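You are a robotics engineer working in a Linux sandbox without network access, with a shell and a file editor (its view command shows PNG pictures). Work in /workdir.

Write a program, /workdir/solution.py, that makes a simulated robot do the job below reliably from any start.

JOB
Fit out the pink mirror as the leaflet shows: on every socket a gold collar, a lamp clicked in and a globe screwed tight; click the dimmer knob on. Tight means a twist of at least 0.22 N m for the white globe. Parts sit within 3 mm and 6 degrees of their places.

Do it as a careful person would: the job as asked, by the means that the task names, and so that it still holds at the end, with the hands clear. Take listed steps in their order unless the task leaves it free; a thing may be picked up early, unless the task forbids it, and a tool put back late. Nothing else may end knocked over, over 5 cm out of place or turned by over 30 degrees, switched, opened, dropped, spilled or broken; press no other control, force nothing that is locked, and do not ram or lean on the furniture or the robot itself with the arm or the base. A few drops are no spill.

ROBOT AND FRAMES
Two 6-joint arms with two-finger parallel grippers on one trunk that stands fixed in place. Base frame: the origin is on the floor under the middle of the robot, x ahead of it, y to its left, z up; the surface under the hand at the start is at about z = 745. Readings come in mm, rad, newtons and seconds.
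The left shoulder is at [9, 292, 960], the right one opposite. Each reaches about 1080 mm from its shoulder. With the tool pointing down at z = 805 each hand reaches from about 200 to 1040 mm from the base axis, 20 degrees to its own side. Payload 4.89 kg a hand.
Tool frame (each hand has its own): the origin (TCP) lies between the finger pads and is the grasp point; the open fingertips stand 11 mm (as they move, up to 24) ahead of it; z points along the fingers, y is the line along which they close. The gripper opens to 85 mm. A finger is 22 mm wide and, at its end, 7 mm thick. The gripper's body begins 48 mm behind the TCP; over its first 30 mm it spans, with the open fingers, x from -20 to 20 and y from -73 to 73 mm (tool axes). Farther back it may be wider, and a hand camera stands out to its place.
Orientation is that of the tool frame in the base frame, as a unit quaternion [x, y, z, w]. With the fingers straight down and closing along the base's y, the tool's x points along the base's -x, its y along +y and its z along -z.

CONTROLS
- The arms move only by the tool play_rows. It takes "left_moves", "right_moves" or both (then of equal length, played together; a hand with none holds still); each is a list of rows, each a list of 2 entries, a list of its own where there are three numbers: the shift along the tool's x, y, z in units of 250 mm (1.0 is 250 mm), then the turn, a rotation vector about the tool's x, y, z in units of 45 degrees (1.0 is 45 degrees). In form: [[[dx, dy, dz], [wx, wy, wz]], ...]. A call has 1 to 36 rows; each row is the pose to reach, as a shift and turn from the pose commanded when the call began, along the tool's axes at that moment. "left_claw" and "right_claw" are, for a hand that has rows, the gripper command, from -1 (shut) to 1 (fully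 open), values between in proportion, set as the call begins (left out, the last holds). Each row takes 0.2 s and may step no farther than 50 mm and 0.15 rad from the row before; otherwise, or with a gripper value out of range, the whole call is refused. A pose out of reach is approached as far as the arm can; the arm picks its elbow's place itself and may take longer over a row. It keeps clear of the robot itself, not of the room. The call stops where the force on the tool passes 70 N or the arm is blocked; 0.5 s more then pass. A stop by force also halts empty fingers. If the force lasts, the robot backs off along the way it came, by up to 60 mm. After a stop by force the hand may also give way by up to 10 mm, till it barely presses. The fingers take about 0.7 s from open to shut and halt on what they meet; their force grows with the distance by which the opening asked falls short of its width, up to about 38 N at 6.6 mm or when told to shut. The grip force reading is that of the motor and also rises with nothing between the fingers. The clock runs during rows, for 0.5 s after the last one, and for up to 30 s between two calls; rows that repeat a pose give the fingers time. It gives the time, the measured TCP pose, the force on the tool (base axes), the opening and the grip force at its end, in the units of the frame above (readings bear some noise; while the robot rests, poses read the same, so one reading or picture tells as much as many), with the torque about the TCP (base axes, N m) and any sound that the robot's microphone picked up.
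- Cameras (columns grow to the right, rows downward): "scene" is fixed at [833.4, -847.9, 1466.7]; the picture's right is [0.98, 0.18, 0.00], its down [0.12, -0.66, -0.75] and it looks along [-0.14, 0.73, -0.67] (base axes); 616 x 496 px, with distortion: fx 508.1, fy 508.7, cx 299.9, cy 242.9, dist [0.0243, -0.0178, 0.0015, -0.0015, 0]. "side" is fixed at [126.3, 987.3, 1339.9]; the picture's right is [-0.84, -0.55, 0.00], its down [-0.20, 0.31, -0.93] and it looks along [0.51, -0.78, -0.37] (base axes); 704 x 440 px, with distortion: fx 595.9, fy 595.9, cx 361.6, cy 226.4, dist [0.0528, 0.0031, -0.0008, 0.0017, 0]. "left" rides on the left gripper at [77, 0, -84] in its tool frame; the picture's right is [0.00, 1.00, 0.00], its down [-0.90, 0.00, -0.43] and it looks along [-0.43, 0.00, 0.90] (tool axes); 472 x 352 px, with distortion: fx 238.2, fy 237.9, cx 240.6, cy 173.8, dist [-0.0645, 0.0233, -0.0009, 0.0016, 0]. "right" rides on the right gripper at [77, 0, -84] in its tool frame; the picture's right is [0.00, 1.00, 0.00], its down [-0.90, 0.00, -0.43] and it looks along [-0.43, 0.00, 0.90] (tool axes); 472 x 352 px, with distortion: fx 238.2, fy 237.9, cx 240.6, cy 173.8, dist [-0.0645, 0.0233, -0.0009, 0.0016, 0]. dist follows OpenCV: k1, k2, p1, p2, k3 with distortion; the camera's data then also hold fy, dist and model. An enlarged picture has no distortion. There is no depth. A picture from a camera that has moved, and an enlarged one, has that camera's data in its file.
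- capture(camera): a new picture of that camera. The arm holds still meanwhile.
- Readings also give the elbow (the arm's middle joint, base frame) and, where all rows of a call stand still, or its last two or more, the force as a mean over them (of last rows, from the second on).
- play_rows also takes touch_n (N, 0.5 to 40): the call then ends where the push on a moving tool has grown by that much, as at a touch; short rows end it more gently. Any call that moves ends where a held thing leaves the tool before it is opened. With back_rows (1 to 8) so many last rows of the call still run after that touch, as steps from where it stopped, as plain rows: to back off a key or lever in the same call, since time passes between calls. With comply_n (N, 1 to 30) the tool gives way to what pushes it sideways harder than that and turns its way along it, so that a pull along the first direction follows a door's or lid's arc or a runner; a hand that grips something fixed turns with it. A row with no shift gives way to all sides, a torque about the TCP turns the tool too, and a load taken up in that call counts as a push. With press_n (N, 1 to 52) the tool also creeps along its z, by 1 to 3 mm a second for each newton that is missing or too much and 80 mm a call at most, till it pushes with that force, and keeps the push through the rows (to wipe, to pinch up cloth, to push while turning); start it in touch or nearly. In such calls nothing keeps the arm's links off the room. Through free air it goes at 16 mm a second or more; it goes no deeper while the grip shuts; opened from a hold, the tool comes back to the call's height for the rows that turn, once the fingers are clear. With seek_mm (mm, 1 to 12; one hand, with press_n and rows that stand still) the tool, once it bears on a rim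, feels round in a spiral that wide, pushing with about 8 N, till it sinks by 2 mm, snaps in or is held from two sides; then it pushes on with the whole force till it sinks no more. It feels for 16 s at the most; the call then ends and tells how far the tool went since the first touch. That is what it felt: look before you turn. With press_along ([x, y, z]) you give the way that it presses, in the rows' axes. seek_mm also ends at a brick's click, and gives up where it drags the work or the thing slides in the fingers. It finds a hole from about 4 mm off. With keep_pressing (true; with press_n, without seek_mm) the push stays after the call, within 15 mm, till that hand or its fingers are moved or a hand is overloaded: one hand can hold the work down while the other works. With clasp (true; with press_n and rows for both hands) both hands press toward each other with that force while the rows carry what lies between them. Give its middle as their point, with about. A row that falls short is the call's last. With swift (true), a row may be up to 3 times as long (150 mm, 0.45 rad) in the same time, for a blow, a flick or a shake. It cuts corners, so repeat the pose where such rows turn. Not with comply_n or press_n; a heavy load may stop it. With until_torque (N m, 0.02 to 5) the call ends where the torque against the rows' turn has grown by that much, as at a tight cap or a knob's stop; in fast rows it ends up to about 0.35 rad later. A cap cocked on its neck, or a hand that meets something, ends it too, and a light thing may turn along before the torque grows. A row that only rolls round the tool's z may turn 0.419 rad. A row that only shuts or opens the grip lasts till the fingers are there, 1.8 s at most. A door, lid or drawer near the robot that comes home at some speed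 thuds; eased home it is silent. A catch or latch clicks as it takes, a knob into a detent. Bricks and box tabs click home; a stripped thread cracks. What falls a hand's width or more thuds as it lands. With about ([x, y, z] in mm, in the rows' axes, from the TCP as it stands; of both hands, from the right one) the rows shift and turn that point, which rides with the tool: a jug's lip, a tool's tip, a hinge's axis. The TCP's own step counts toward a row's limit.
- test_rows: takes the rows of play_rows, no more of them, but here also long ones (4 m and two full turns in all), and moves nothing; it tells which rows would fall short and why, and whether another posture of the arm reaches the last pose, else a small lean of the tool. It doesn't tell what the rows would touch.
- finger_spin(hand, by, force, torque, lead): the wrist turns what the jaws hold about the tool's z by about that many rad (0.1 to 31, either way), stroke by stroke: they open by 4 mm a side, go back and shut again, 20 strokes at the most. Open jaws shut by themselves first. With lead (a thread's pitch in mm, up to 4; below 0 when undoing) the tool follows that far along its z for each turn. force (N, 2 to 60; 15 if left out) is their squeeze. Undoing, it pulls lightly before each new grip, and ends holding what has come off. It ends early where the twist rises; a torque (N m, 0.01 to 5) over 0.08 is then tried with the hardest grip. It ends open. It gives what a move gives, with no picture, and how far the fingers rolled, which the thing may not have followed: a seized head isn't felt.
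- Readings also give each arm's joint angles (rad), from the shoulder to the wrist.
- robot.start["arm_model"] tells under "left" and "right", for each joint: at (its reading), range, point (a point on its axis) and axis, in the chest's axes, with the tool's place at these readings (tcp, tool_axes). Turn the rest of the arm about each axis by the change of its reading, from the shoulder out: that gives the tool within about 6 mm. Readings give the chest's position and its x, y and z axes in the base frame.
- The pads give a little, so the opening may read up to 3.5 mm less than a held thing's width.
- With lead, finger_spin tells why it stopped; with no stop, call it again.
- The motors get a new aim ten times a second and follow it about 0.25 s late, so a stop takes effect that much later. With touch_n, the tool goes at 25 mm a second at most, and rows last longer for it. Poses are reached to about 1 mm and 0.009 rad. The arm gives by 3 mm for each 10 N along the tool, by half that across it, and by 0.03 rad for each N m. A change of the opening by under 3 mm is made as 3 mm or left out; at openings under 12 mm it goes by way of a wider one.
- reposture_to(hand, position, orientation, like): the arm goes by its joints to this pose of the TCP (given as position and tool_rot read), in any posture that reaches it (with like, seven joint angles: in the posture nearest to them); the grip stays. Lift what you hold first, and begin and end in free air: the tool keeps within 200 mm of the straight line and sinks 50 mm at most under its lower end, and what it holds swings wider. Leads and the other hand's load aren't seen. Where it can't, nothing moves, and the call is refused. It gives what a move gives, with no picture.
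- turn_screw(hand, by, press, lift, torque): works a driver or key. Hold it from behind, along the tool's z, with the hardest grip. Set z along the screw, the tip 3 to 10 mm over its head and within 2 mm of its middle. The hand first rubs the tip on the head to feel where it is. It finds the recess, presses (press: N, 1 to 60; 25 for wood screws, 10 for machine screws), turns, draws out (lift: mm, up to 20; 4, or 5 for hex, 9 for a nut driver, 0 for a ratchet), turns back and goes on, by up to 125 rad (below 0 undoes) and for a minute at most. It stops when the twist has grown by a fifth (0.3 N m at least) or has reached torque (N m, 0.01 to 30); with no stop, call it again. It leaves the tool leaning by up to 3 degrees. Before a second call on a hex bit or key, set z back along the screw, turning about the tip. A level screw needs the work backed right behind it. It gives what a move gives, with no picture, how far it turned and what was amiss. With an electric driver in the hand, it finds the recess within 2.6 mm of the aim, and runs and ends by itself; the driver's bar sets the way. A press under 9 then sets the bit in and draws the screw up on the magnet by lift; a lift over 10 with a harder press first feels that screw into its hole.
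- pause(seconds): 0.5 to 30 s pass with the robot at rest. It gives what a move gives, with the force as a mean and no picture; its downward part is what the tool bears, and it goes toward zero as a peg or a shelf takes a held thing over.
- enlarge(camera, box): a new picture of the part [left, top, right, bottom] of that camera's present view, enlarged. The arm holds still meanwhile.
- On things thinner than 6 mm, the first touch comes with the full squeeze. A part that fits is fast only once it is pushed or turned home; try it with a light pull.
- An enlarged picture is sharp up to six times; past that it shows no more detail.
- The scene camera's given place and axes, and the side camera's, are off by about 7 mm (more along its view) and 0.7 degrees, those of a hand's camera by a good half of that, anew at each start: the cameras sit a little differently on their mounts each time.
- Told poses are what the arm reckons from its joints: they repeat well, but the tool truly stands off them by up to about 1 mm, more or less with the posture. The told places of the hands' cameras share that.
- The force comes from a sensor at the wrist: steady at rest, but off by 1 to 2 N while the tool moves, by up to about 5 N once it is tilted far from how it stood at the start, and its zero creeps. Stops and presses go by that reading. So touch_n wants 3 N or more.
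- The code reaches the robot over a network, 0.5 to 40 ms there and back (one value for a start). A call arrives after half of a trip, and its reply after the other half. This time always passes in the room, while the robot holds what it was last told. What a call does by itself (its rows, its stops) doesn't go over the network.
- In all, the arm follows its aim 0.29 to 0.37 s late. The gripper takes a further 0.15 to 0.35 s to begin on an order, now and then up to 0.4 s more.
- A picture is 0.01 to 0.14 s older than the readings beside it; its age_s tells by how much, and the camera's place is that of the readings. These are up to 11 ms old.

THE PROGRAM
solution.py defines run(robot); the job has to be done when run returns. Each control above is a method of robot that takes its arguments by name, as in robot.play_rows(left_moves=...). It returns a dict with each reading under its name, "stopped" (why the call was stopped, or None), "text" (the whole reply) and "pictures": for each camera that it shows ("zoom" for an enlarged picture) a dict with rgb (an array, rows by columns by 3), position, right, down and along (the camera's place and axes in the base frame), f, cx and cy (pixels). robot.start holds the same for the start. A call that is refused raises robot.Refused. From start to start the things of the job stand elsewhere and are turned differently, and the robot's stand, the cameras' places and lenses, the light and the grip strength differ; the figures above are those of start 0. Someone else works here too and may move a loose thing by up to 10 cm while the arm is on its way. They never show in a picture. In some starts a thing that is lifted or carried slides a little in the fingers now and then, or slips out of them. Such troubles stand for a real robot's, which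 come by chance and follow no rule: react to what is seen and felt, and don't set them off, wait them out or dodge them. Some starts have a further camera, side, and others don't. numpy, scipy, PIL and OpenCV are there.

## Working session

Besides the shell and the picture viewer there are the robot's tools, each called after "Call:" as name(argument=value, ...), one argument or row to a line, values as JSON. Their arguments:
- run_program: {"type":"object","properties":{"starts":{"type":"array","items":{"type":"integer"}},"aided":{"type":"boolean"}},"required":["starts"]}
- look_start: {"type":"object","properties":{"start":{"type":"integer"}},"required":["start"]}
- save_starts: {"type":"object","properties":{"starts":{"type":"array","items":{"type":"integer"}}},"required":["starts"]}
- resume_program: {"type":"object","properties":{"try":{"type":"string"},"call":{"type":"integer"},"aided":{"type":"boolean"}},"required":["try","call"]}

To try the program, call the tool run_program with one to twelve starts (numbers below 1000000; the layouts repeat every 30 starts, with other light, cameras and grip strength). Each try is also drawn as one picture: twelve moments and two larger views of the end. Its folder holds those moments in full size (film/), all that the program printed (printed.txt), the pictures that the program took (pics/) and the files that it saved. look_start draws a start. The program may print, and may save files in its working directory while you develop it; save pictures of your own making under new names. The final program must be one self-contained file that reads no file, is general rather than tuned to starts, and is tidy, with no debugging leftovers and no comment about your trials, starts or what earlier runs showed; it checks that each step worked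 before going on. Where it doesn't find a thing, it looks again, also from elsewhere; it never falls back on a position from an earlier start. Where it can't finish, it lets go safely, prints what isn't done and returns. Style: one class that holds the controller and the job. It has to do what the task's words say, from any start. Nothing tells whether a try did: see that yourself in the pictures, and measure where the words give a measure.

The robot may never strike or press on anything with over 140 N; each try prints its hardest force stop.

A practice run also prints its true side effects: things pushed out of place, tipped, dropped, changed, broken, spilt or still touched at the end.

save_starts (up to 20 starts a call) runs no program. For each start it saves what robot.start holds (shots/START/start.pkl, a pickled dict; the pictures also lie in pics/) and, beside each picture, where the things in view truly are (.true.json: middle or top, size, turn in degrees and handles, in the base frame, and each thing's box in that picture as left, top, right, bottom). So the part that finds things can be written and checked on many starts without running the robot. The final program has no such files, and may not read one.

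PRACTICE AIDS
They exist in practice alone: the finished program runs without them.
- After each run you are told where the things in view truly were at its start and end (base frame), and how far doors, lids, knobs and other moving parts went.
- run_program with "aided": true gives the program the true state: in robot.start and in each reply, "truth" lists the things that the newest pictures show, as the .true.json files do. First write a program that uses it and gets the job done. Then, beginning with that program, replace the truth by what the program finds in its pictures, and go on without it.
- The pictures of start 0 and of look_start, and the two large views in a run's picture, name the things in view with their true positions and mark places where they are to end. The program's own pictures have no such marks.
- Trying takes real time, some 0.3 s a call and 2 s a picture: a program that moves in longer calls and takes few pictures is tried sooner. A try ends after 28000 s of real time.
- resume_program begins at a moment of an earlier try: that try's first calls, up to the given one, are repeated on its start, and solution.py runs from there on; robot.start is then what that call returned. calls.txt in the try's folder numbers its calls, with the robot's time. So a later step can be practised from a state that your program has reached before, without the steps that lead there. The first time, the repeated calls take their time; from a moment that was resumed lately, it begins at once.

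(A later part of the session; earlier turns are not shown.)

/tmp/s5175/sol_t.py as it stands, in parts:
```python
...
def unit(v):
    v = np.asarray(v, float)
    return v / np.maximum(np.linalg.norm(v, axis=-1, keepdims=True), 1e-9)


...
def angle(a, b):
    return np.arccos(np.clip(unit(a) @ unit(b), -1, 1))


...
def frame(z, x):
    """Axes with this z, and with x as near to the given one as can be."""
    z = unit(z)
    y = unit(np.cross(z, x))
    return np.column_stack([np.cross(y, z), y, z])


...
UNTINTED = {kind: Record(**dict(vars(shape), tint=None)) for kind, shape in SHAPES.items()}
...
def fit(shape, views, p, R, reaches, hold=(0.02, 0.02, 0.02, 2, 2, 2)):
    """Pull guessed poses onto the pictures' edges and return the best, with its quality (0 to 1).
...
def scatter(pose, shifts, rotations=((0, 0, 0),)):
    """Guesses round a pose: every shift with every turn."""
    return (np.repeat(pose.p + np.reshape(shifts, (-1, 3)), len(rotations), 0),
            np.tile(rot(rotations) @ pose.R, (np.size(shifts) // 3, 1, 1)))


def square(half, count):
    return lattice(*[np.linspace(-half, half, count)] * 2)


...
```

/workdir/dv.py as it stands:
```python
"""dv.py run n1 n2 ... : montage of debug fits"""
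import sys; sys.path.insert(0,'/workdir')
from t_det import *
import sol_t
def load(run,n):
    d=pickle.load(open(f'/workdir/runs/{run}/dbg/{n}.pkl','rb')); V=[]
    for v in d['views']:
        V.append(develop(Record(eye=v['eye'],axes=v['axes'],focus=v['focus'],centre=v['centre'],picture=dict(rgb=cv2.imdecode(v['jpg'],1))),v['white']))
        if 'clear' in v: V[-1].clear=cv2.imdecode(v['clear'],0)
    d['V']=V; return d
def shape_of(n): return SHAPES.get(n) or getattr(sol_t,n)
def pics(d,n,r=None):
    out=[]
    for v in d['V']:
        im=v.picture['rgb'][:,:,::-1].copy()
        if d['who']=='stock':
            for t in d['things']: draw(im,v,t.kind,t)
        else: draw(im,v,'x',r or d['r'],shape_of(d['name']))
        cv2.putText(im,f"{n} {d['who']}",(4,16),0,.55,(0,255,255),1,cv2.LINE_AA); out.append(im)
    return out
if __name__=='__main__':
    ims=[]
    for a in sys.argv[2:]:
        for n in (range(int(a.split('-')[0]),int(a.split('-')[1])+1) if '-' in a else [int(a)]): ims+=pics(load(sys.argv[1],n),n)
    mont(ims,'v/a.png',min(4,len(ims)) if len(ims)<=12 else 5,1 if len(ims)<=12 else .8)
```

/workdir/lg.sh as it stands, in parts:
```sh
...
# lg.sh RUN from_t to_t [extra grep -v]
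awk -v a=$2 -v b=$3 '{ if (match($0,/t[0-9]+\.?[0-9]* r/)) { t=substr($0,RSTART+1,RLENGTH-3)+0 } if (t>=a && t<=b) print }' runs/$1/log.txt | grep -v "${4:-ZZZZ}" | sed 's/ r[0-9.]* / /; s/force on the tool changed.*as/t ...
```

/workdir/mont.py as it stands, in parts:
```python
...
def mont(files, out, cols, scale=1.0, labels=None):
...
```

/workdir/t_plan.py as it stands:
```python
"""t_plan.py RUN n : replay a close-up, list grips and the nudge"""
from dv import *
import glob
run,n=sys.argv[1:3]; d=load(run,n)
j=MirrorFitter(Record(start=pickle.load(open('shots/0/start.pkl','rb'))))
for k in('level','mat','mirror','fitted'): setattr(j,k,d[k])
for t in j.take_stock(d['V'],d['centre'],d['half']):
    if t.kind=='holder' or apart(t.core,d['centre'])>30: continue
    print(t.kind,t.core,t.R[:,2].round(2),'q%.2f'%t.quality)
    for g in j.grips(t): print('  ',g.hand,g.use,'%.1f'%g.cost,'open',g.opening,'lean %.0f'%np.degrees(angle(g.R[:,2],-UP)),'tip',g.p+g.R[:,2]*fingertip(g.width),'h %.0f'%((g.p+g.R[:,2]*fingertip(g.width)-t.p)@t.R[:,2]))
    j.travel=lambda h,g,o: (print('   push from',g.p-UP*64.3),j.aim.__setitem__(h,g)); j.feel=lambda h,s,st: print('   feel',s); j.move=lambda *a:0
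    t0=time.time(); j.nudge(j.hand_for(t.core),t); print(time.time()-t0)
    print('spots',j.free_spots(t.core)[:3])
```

View /workdir/v/a.png

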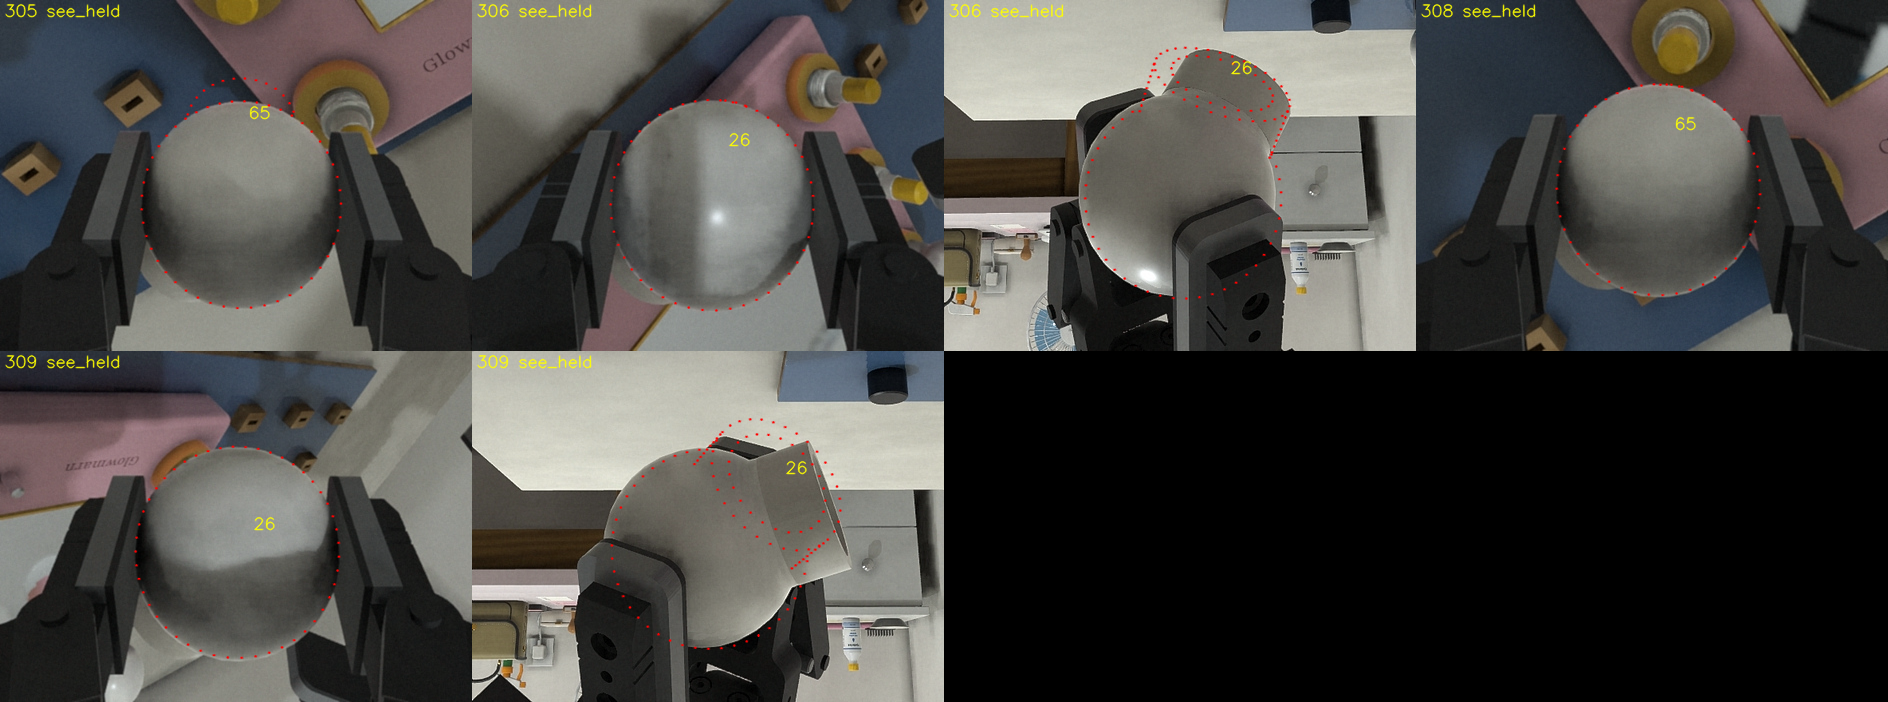

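```bash
cd /workdir; grep 'see_held' runs/020_start46/log.txt | awk '{print $1,$3,$4}' | tr '\n' ';'; echo; cat > /tmp/t1.py <<'E'
import sys; sys.path.insert(0,'/workdir')
from dv import *
import re
ims=[]
ns=[int(m) for m in re.findall(r'FIT(\d+) see_held globe',open('runs/020_start46/log.txt').read())]
for n in ns:
    d=load('020_start46',n)
    if len(d['V'])<2: continue
    sh=UNTINTED['globe']; p0,R0=d['p'][0],d['R'][0]; core=p0+R0[:,2]*sh.core
    ax=frame(R0[:,2],[.3,.5,.1])
    tl=(square(0.6,5).reshape(-1,3))@ax.T
    t0=time.time()
    p,R=scatter(Record(p=core,R=R0),np.array([[0,0,0],[3,0,0],[-3,0,0],[0,0,3],[0,0,-3]])@ax.T,tl)
    r=fit(sh,d['V'],p-R[:,:,2]*sh.core,R,(3.5,2,1,.5))
    print(n,'old q%.2f'%d['r'].quality,'new q%.2f'%r.quality,'dtilt %.1f'%np.degrees(angle(r.R[:,2],d['r'].R[:,2])),'dp',r.p-d['r'].p,'%.1fs'%(time.time()-t0))
    if n in(306,309): ims+=pics(d,n,r)
mont(ims,'v/a.png',4,1)
E
python3 /tmp/t1.py; python3 t_plan.py 020_start46 251;  python3 t_plan.py 020_start46 200
```

```text
FIT144 collar q0.72;FIT151 collar q0.73;FIT158 collar q0.75;FIT165 collar q0.73;FIT175 collar q0.77;FIT181 collar q0.70;FIT192 lamp q0.40;FIT195 lamp q0.42;FIT208 lamp q0.51;FIT209 lamp q0.52;FIT212 lamp q0.48;FIT225 lamp q0.44;FIT226 lamp q0.47;FIT229 lamp q0.48;FIT238 lamp q0.44;FIT239 lamp q0.41;FIT242 lamp q0.36;FIT268 lamp q0.48;FIT269 lamp q0.38;FIT272 lamp q0.39;FIT287 lamp q0.42;FIT288 lamp q0.42;FIT291 lamp q0.39;FIT295 globe q0.76;FIT300 globe q0.75;FIT305 globe q0.65;FIT306 globe q0.27;FIT308 globe q0.66;FIT309 globe q0.27;FIT324 globe q0.31;FIT325 globe q0.33;FIT327 globe q0.72;FIT331 globe q0.43;FIT332 globe q0.36;FIT334 globe q0.49;FIT338 globe q0.48;FIT339 globe q0.35;FIT341 globe q0.84;FIT345 globe q0.40;FIT346 globe q0.37;FIT348 globe q0.47;FIT353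 knob q0.63;
306 old q0.27 new q0.31 dtilt 11.5 dp [4.6 1.7 3.8] 0.1s
309 old q0.27 new q0.42 dtilt 43.8 dp [ 13.  -19.2   0.7] 0.1s
324 old q0.31 new q0.47 dtilt 7.5 dp [-3.1 -0.6  2.2] 0.1s
325 old q0.33 new q0.33 dtilt 0.1 dp [ 0. -0. -0.] 0.1s
331 old q0.43 new q0.41 dtilt 1.8 dp [-0.1  0.7 -0.7] 0.1s
332 old q0.36 new q0.38 dtilt 0.1 dp [0. 0. 0.] 0.1s
338 old q0.48 new q0.49 dtilt 0.0 dp [0. 0. 0.] 0.1s
339 old q0.35 new q0.36 dtilt 0.2 dp [ 0.  -0.   0.1] 0.1s
345 old q0.40 new q0.40 dtilt 0.2 dp [0.1 0.  0. ] 0.1s
346 old q0.37 new q0.37 dtilt 0.1 dp [ 0.  0. -0.] 0.1s
lamp [524.2 248.2 752. ] [-0.6 -0.8 -0.1] q0.47
   left shift 0.0 open 28 lean 0 tip [527.5 253.1 746.1] h 12
   left pass 3.1 open 28 lean 0 tip [534.3 263.1 750.7] h 0
   right shift -0.2 open 28 lean 0 tip [527.5 253.1 746.1] h 12
   right pass 3.4 open 28 lean 0 tip [534.3 263.1 750.7] h 0
   push from [541.2 238.3 745.8]
   feel [ -0.  -0. -40.]
lamp [528.5 257.1 752. ] [-0.5 -0.9 -0.1] q0.48
   left shift 2.0 open 21 lean 0 tip [531.5 262.2 746.1] h 12
   left pass 5.1 open 21 lean 0 tip [537.5 272.6 750.7] h 0
   right shift 1.8 open 21 lean 0 tip [531.5 262.2 746.1] h 12
   right pass 5.4 open 21 lean 0 tip [537.5 272.6 750.7] h 0
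   push from [550.1 251.3 749.8]
   feel [ -0.  -0. -40.]Traceback (most recent call last):
  File "/workdir/t_plan.py", line 12, in <module>
    t0=time.time(); j.nudge(j.hand_for(t.core),t); print(time.time()-t0)
                    ~~~~~~~^^^^^^^^^^^^^^^^^^^^^^
  File "/tmp/s5203/sol_t.py", line 1173, in nudge
    self.slide(hand, push.way * (by + 4), 4, touch_n=15)
    ~~~~~~~~~~^^^^^^^^^^^^^^^^^^^^^^^^^^^^^^^^^^^^^^^^^^
  File "/tmp/s5203/sol_t.py", line 662, in slide
    return self.play(hand, [Record(p=start.p + shift * k / count, R=start.R)
           ~~~~~~~~~^^^^^^^^^^^^^^^^^^^^^^^^^^^^^^^^^^^^^^^^^^^^^^^^^^^^^^^^
                            for k in range(1, count + 1)], **options)
                            ^^^^^^^^^^^^^^^^^^^^^^^^^^^^^^^^^^^^^^^^^
  File "/tmp/s5203/sol_t.py", line 620, in play
    reply = self.call("play_rows", **{hand + "_moves": rows}, **options)
  File "/tmp/s5203/sol_t.py", line 553, in call
    reply = getattr(self.robot, control)(**arguments)
            ~~~~~~~^^^^^^^^^^^^^^^^^^^^^
AttributeError: 'types.SimpleNamespace' object has no attribute 'play_rows'
Traceback (most recent call last):
  File "/workdir/t_plan.py", line 12, in <module>
    t0=time.time(); j.nudge(j.hand_for(t.core),t); print(time.time()-t0)
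                    ~~~~~~~^^^^^^^^^^^^^^^^^^^^^^
  File "/tmp/s5207/sol_t.py", line 1173, in nudge
    self.slide(hand, push.way * (by + 4), 4, touch_n=15)
    ~~~~~~~~~~^^^^^^^^^^^^^^^^^^^^^^^^^^^^^^^^^^^^^^^^^^
  File "/tmp/s5207/sol_t.py", line 662, in slide
    return self.play(hand, [Record(p=start.p + shift * k / count, R=start.R)
           ~~~~~~~~~^^^^^^^^^^^^^^^^^^^^^^^^^^^^^^^^^^^^^^^^^^^^^^^^^^^^^^^^
  File "/tmp/s5207/sol_t.py", line 620, in play
    reply = self.call("play_rows", **{hand + "_moves": rows}, **options)
  File "/tmp/s5207/sol_t.py", line 553, in call
    reply = getattr(self.robot, control)(**arguments)
            ~~~~~~~^^^^^^^^^^^^^^^^^^^^^
AttributeError: 'types.SimpleNamespace' object has no attribute 'play_rows'
```

View /workdir/v/a.png

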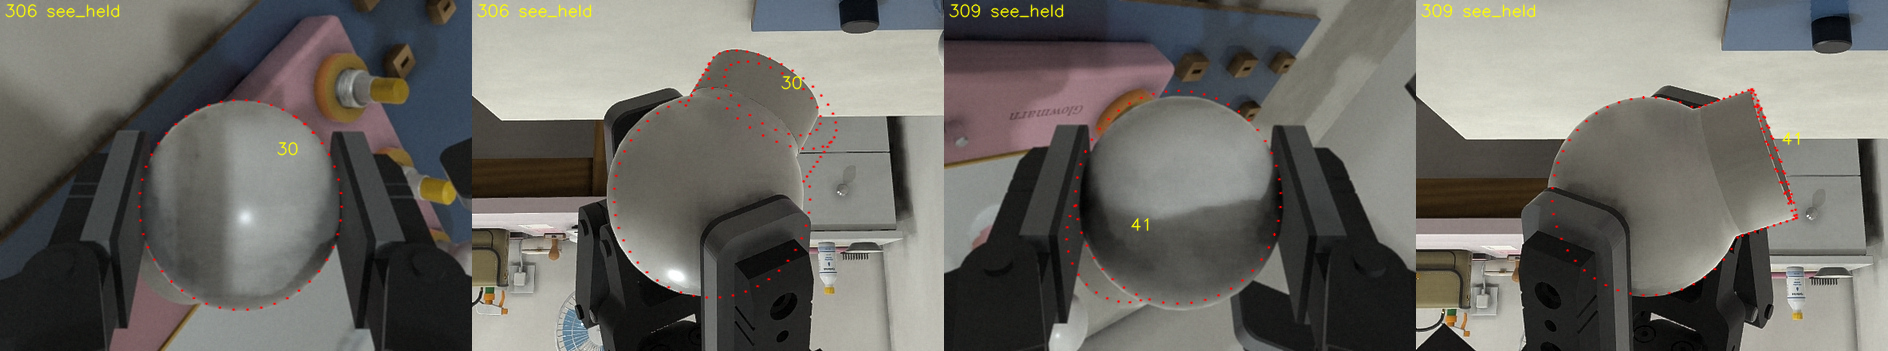

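```bash
cd /workdir; grep -E 'travel<pick|feel<pick|close_on.*|^@.* pick ' runs/020_start46/log.txt | grep -v 'park<' | sed 's/ r[0-9.]* / /; s/force on the tool changed.*as/touch/; s/, / /g; s/  */ /g' | cut -c1-150 | awk '/pick (collar|globe|knob)/{f=1} /pick lamp/{f=0} f' | head -60
cat > /tmp/t1.py <<'E'
import sys; sys.path.insert(0,'/workdir')
from dv import *
import re
ims=[]
for run in ('020_start46','018_start73'):
  ns=[(int(m),k) for m,k in re.findall(r'FIT(\d+) see_held (globe|lamp)',open(f'runs/{run}/log.txt').read())]
  for n,kind in ns:
    d=load(run,n)
    if len(d['V'])<2: continue
    sh=UNTINTED[kind]; p0,R0=d['p'][0],d['R'][0]; core=p0+R0[:,2]*sh.core
    ax=frame(R0[:,2],[.3,.5,.1])
    t0=time.time()
    p,R=d['p'],d['R']
    if kind=='globe':
        tl=(square(0.7,5).reshape(-1,3))@ax.T
        p,R=scatter(Record(p=core,R=R0),np.array([[0,0,0],[3,0,0],[-3,0,0],[0,0,3],[0,0,-3]])@ax.T,tl); p=p-R[:,:,2]*sh.core
    nn=unit(np.cross(*[core-v.eye for v in d['V']])); rs=[]
    for s in range(-4,5):
        V=[d['V'][0],Record(**dict(vars(d['V'][1]),eye=d['V'][1].eye+nn*s))]
        rs.append((fit(sh,V,p,R,(3.5,2,1,.5)),s,V))
    r,s,V=max(rs,key=lambda a:a[0].quality)
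    print(n,kind,'old q%.2f'%d['r'].quality,'new q%.2f'%r.quality,s,[round(a[0].quality*100) for a in rs],'dtilt %.1f'%np.degrees(angle(r.R[:,2],d['r'].R[:,2])),'dp',r.p-d['r'].p,'%.1fs'%(time.time()-t0))
    d['V']=V
    if n in(306,309,325,239) and run[1]=='2': ims+=pics(d,n,r)
mont(ims,'v/a.png',4,1)
E
python3 /tmp/t1.py
```

```text
@t98 pick collar [829.6 211.2 760. ] tilt 0 left fit cost -0.3 lean 0 open 54 place 0
 #77 t101.3 travel<pick l n6 claw=0.27 p[829.4 211.6 825.3] F[0.0 0.1 0.2] T0.01 w54.0/0 q-0.17 
 #79 t104.0 feel<pick l n10 touch_n=5 p[829.7 211.8 777.4] F[0.8 0.4 0.5] T0.01 w54.0/0 q-0.17 
 #80 t106.0 set_grip<close_on l n1 claw=-1.0 p[829.7 211.8 777.4] F[1.0 0.2 0.4] T0.01 w39.6/36 q-0.17 
@t122 pick collar [756.1 355. 758.9] tilt 0 left fit cost 1.2 lean 0 open 54 place 1
 #95 t124.6 travel<pick l n6 claw=0.27 p[756.2 354.8 827.1] F[0.8 0.0 0.7] T0.02 w54.4/0 q-0.10 
 #97 t127.3 feel<pick l n10 touch_n=5 p[757.0 355.1 779.6] F[0.4 -0.4 -0.2] T0.0 w54.4/0 q-0.10 
 #98 t129.5 set_grip<close_on l n1 claw=-1.0 p[757.0 355.2 779.5] F[0.4 -0.3 -0.1] T0.0 w40.8/36 q-0.10 
@t145 pick collar [741.9 197.1 759.4] tilt 0 left fit cost 1.2 lean 0 open 54 place 2
 #112 t148.4 travel<pick l n8 claw=0.27 p[741.6 197.2 826.2] F[1.1 0.0 -0.2] T0.02 w54.4/0 q-0.66 
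 #114 t151.1 feel<pick l n10 touch_n=5 p[741.6 196.5 778.4] F[0.8 0.3 0.5] T0.02 w54.4/0 q-0.66 
 #115 t153.3 set_grip<close_on l n1 claw=-1.0 p[741.6 196.7 778.5] F[0.7 0.4 0.5] T0.02 w40.8/36 q-0.66 
@t167 pick collar [844.8 344. 759.6] tilt 0 left fit cost -0.2 lean 0 open 54 place 3
 #129 t170.5 travel<pick l n9 claw=0.27 p[845.2 344.2 825.9] F[1.0 0.0 0.4] T0.02 w54.4/0 q0.45 
 #131 t173.3 feel<pick l n10 touch_n=5 p[845.4 344.4 778.2] F[0.2 0.1 0.6] T0.01 w54.4/0 q0.45 
 #132 t175.8 set_grip<close_on l n1 claw=-1.0 p[845.3 344.4 778.1] F[0.2 0.2 0.8] T0.02 w40.8/36 q0.45 
@t192 pick collar [730.8 285. 759.5] tilt 0 left fit cost 1.2 lean 0 open 54 place 4
 #146 t194.3 travel<pick l n6 claw=0.27 p[731.7 285.1 827.8] F[0.4 0.6 0.9] T0.02 w54.4/0 q-0.27 
 #148 t197.0 feel<pick l n10 touch_n=5 p[731.9 284.8 780.3] F[0.6 -0.2 1.3] T0.02 w54.4/0 q-0.27 
 #149 t199.4 set_grip<close_on l n1 claw=-1.0 p[731.9 284.8 780.4] F[0.5 -0.3 0.9] T0.02 w39.6/35 q-0.27 
@t214 pick collar [829.8 283.2 759.3] tilt 0 left fit cost 1.2 lean 0 open 54 place 5
 #163 t216.4 travel<pick l n6 claw=0.27 p[829.9 282.4 825.5] F[0.8 0.1 0.3] T0.02 w54.4/0 q-0.26 
 #165 t219.2 feel<pick l n10 touch_n=5 p[830.3 282.4 777.8] F[0.8 0.3 0.9] T0.02 w54.4/0 q-0.26 
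 #166 t221.3 set_grip<close_on l n1 claw=-1.0 p[830.3 282.5 777.9] F[0.2 0.3 0.8] T0.02 w39.6/36 q-0.26 
@t786 pick globe [ 811.4 -190.6 785.2] tilt 0 right fit cost -0.3 lean 0 open 57 place 0
 #491 t788.8 travel<pick r n8 claw=0.34 p[811.6 -190.7 842.7] F[0.0 0.3 1.4] T0.01 w57.2/0 q-0.14 
 #493 t791.6 feel<pick r n10 touch_n=5 p[810.7 -190.5 794.7] F[0.0 -0.1 1.0] T0.0 w57.2/0 q-0.14 
 #494 t793.8 set_grip<close_on r n1 claw=-1.0 p[810.7 -190.5 794.5] F[0.0 0.2 1.5] T0.01 w42.8/36 q-0.14 
@t864 pick globe [ 726.3 -190.9 785.6] tilt 0 left fit cost -0.3 lean 0 open 57 place 1
 #542 t875.0 travel<pick l n25 claw=0.34 p[724.5 -192.7 847.9] F[0.9 -0.4 0.6] T0.05 w57.2/0 q-0.19 
 #544 t877.8 feel<pick l n10 touch_n=5 p[724.2 -191.5 799.8] F[1.4 -0.1 0.6] T0.03 w57.2/0 q-0.19 
 #545 t879.9 set_grip<close_on l n1 claw=-1.0 p[724.2 -191.5 800.3] F[1.4 -0.2 0.5] T0.04 w44.0/35 q-0.19 
@t953 pick globe [ 898.3 -247.3 772.4] tilt 0 right fit cost -0.3 lean 0 open 57 place 2
 #589 t956.0 travel<pick r n10 claw=0.34 p[897.5 -248.4 830.0] F[0.3 -0.9 1.1] T0.0 w56.8/0 q-0.21 
 #591 t958.8 feel<pick r n10 touch_n=5 p[897.8 -248.3 782.1] F[0.1 -0.5 1.7] T0.01 w56.8/0 q-0.22 
 #592 t960.9 set_grip<close_on r n1 claw=-1.0 p[897.8 -248.3 782.1] F[0.0 -0.3 1.4] T0.01 w44.4/36 q-0.22 
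@t1070 pick globe [ 705.7 -261.7 774.2] tilt 57 right pass cost 2.0 lean 36 open 57 place 2
 #649 t1079.5 travel<pick r n16 claw=0.34 p[701.4 -261.0 829.7] F[2.3 1.3 0.8] T-0.1 w56.8/0 q0.02 
 #651 t1082.2 feel<pick r n10 touch_n=5 p[702.4 -262.1 781.4] F[2.3 1.2 0.6] T-0.1 w56.8/0 q0.02 
 #652 t1084.4 set_grip<close_on r n1 claw=-1.0 p[702.4 -262.1 781.5] F[2.2 1.5 0.4] T-0.12 w44.4/36 q0.02 
 #659 t1097.1 set_grip<close_on l n1 claw=-1.0 p[530.0 30.6 913.6] F[5.2 -4.0 0.8] T-0.56 w42.8/35 q0.11 
@t1169 pick globe [441.3 6.2 766.1] tilt 78 right pass cost 0.8 lean 12 open 57 place 3
 #707 t1178.0 travel<pick r n20 claw=0.34 p[441.4 5.0 823.9] F[0.8 0.2 2.0] T0.01 w56.8/0 q-0.35 
 #709 t1180.7 feel<pick r n10 touch_n=5 p[442.9 4.9 775.7] F[1.0 0.6 1.5] T0.02 w56.8/0 q-0.35 
 #710 t1182.9 set_grip<close_on r n1 claw=-1.0 p[443.0 4.9 775.9] F[1.1 0.3 4.0] T0.03 w44.0/35 q-0.35 
 #717 t1194.1 set_grip<close_on l n1 claw=-1.0 p[530.7 29.2 917.4] F[4.4 -2.4 -0.1] T-0.5 w42.8/36 q0.20 
@t1270 pick globe [ 813.5 -418.4 766.5] tilt 80 right pass cost 0.8 lean 12 open 57 place 4
 #765 t1274.3 travel<pick r n17 claw=0.34 p[813.8 -416.1 823.5] F[0.7 -0.4 1.8] T-0.01 w57.2/0 q0.98 
 #767 t1277.0 feel<pick r n10 touch_n=5 p[813.7 -415.3 776.1] F[0.4 -0.7 1.5] T-0.01 w57.2/0 q0.98 
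 #768 t1279.2 set_grip<close_on r n1 claw=-1.0 p[813.7 -415.3 776.0] F[0.5 -0.8 1.4] T0.01 w44.4/35 q0.98 
 #775 t1293.2 set_grip<close_on l n1 claw=-1.0 p[531.2 30.1 917.3] F[4.1 -2.8 0.1] T-0.42 w43.2/36 q0.13 
@t1368 pick globe [ 716.7 -350. 776.1] tilt 79 right pass cost 1.1 lean 12 open 57 place 5
 #823 t1371.9 travel<pick r n15 claw=0.34 p[720.0 -351.3 833.7] F[0.2 -0.6 1.7] T-0.02 w56.8/0 q-2.36 
 #825 t1374.6 feel<pick r n10 touch_n=5 p[720.4 -352.1 785.8] F[0.6 -0.3 1.5] T0.01 w56.8/0 q-2.36 
 #826 t1376.6 set_grip<close_on r n1 claw=-1.0 p[720.3 -352.3 786.2] F[0.6 -0.3 1.9] T-0.01 w44.4/36 q-2.36 
 #833 t1388.4 set_grip<close_on l n1 claw=-1.0 p[530.1 31.0 919.0] F[4.3 -2.7 -0.2] T-0.33 w42.4/36 q0.36 
@t1464 pick knob [ 633.9 -315.4 763.4] tilt 0 right fit cost -0.3 lean 0 open 38 place 6
 #881 t1466.9 travel<pick r n7 claw=-0.11 p[634.1 -316.2 830.2] F[0.4 -0.6 1.9] T0.0 w38.0/0 q-0.32 
 #883 t1469.6 feel<pick r n10 touch_n=5 p[633.1 -316.2 782.0] F[0.1 -0.8 1.8] T0.0 w38.0/0 q-0.32 
 #884 t1471.1 set_grip<close_on r n1 claw=-1.0 p[633.1 -316.2 782.0] F[0.3 -0.8 1.8] T0.01 w24.8/36 q-0.32 
192 lamp old q0.40 new q0.51 -1 [37, 47, 48, 51, 42, 32, 38, 39, 35] dtilt 2.1 dp [0.9 0.  0.3] 0.3s
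208 lamp old q0.51 new q0.56 -1 [36, 40, 48, 56, 49, 38, 35, 30, 27] dtilt 1.9 dp [-0.2 -0.5  0.1] 0.3s
209 lamp old q0.52 new q0.52 -1 [38, 45, 51, 52, 52, 43, 40, 45, 48] dtilt 2.6 dp [-0.6  1.  -1. ] 0.3s
225 lamp old q0.44 new q0.60 -1 [41, 45, 48, 60, 45, 42, 37, 35, 40] dtilt 1.9 dp [-0.6 -0.4 -0. ] 0.3s
226 lamp old q0.47 new q0.54 -2 [31, 37, 54, 46, 46, 38, 40, 41, 42] dtilt 6.7 dp [-1.8  2.  -1.7] 0.3s
238 lamp old q0.44 new q0.59 -1 [41, 46, 50, 59, 45, 34, 33, 37, 35] dtilt 2.9 dp [ 0.2 -0.4 -0.1] 0.3s
239 lamp old q0.41 new q0.47 -2 [38, 43, 47, 45, 41, 30, 35, 39, 38] dtilt 5.2 dp [ 1.8 -0.2  1.2] 0.3s
268 lamp old q0.48 new q0.58 -2 [42, 49, 58, 55, 48, 42, 37, 38, 37] dtilt 3.6 dp [-0.4 -0.3 -0.1] 0.3s
269 lamp old q0.38 new q0.49 -1 [38, 42, 46, 49, 38, 31, 31, 27, 29] dtilt 2.3 dp [0.9 0.3 0.4] 0.3s
287 lamp old q0.42 new q0.60 -2 [43, 48, 60, 43, 41, 35, 34, 35, 39] dtilt 4.8 dp [ 0.3 -0.4 -0.4] 0.3s
288 lamp old q0.42 new q0.47 -1 [36, 38, 47, 47, 42, 34, 31, 41, 41] dtilt 2.3 dp [ 0.7 -0.3  0.6] 0.3s
306 globe old q0.27 new q0.43 -3 [37, 43, 38, 37, 33, 36, 35, 36, 35] dtilt 34.4 dp [  7.1 -15.8  -4.8] 1.1s
309 globe old q0.27 new q0.53 -1 [28, 30, 44, 53, 44, 36, 38, 41, 38] dtilt 43.8 dp [ 13.5 -18.4   1.7] 1.1s
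324 globe old q0.31 new q0.48 0 [36, 38, 42, 45, 48, 43, 39, 35, 33] dtilt 7.6 dp [-3.1 -0.7  2.3] 1.2s
325 globe old q0.33 new q0.48 -1 [28, 34, 37, 48, 33, 29, 28, 29, 27] dtilt 2.0 dp [-0.6  0.1 -0.7] 1.3s
331 globe old q0.43 new q0.41 0 [37, 40, 39, 39, 41, 40, 36, 32, 29] dtilt 1.8 dp [-0.1  0.7 -0.7] 1.1s
332 globe old q0.36 new q0.45 -1 [29, 36, 42, 45, 38, 36, 33, 34, 33] dtilt 1.9 dp [-0.8  0.4 -0.5] 1.2s
338 globe old q0.48 new q0.49 0 [43, 41, 43, 44, 49, 42, 38, 38, 27] dtilt 0.0 dp [0. 0. 0.] 1.2s
339 globe old q0.35 new q0.52 -1 [31, 33, 43, 52, 35, 32, 37, 34, 31] dtilt 1.1 dp [-0.8 -0.1 -0.6] 1.2s
345 globe old q0.40 new q0.42 -3 [42, 42, 42, 42, 40, 39, 33, 32, 30] dtilt 57.5 dp [-24.9   5.9  12.4] 1.1s
346 globe old q0.37 new q0.48 -1 [28, 33, 41, 48, 37, 34, 31, 29, 31] dtilt 1.5 dp [-0.7 -0.1 -0.8] 1.1s
191 lamp old q0.52 new q0.61 1 [41, 37, 42, 47, 51, 61, 42, 39, 29] dtilt 2.1 dp [-0.5  0.1  0.3] 0.3s
192 lamp old q0.50 new q0.51 1 [40, 41, 38, 50, 48, 51, 36, 31, 39] dtilt 3.1 dp [-0.9 -0.  -0.6] 0.3s
199 lamp old q0.52 new q0.64 1 [44, 46, 41, 44, 51, 64, 45, 52, 48] dtilt 2.2 dp [-0.4  0.3  0.3] 0.3s
200 lamp old q0.51 new q0.56 -1 [38, 39, 45, 56, 51, 53, 44, 37, 43] dtilt 3.1 dp [0.6 1.5 1. ] 0.3s
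218 lamp old q0.35 new q0.44 2 [28, 29, 27, 34, 35, 34, 44, 40, 38] dtilt 1.8 dp [ 0.7 -0.1  0. ] 0.3s
219 lamp old q0.52 new q0.52 1 [42, 36, 37, 44, 51, 52, 39, 38, 40] dtilt 2.9 dp [-0.9  0.1 -0.7] 0.3s
233 lamp old q0.30 new q0.48 -1 [38, 40, 44, 48, 30, 38, 33, 28, 29] dtilt 7.1 dp [ 2.3 -1.  -0.2] 0.3s
234 lamp old q0.45 new q0.47 1 [41, 44, 41, 41, 45, 47, 42, 40, 37] dtilt 2.5 dp [0.9 0.2 0.5] 0.3s
250 lamp old q0.51 new q0.60 1 [42, 39, 44, 52, 51, 60, 40, 41, 36] dtilt 2.2 dp [-0.4 -0.1  0.3] 0.3s
251 lamp old q0.47 new q0.48 1 [37, 37, 38, 41, 46, 48, 38, 40, 36] dtilt 3.4 dp [-1.  -0.7 -0.8] 0.3s
```

View /workdir/v/a.png

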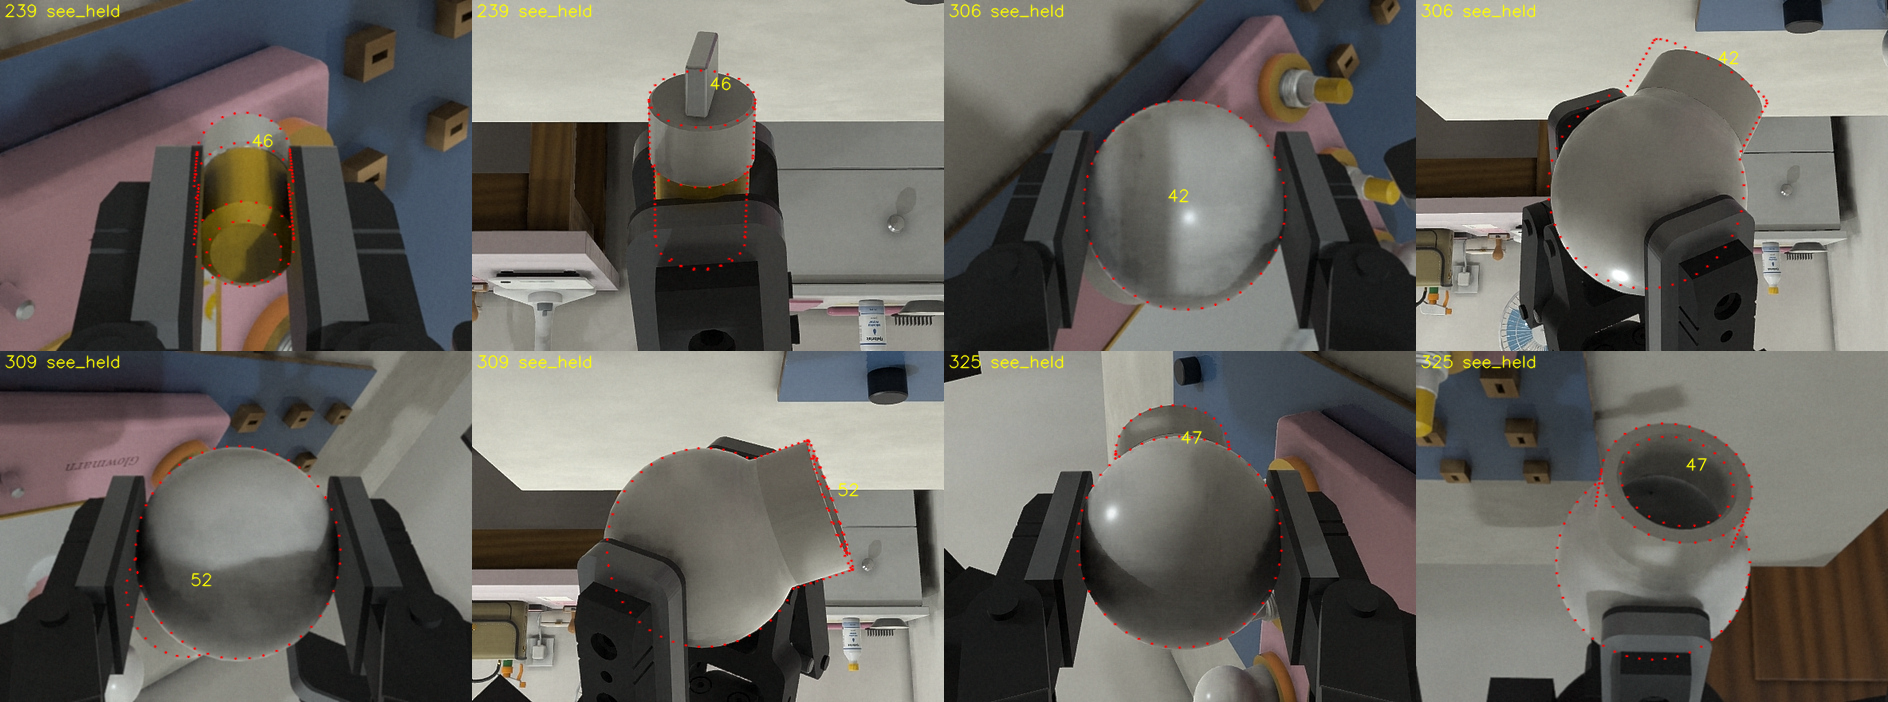

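```bash
cd /workdir; grep -E 'STOCK.* g\[' runs/020_start46/log.txt | cut -c1-250; python3 dv.py 020_start46 302 303 323
```

```text
  STOCK7 g[ 705 -263  776] 82 q0.71
  STOCK18 g[ 726 -191  785] 0 q0.90; g[ 812 -192  785] 0 q0.78; g[ 705 -262  777] 82 q0.78; k[ 633 -315  762] 0 q0.57
  STOCK27 g[ 811 -191  785] 0 q0.89; g[ 896 -247  775] 0 q0.84
  STOCK35 g[ 813 -418  767] 82 q0.92
  STOCK44 g[ 716 -351  777] 82 q0.89; g[ 812 -419  768] 82 q0.88; k[ 634 -311  763] 28 q0.48
  STOCK292 g[ 727 -190  785] 0 q0.90; g[ 811 -191  785] 0 q0.88
  STOCK297 g[ 726 -191  786] 0 q0.84
  STOCK302 g[ 898 -247  772] 0 q0.73
  STOCK321 g[441   7 767] 82 q0.79; h[612 212 764] 0 q0.76
  STOCK322 g[ 716 -349  774] 60 q0.86; k[ 633 -314  762] 0 q0.73; g[ 706 -262  774] 57 q0.59
  STOCK329 g[441   6 766] 78 q0.78
  STOCK336 g[ 813 -418  767] 80 q0.53
  STOCK343 g[ 717 -350  776] 79 q0.52; k[ 633 -314  763] 0 q0.50
```

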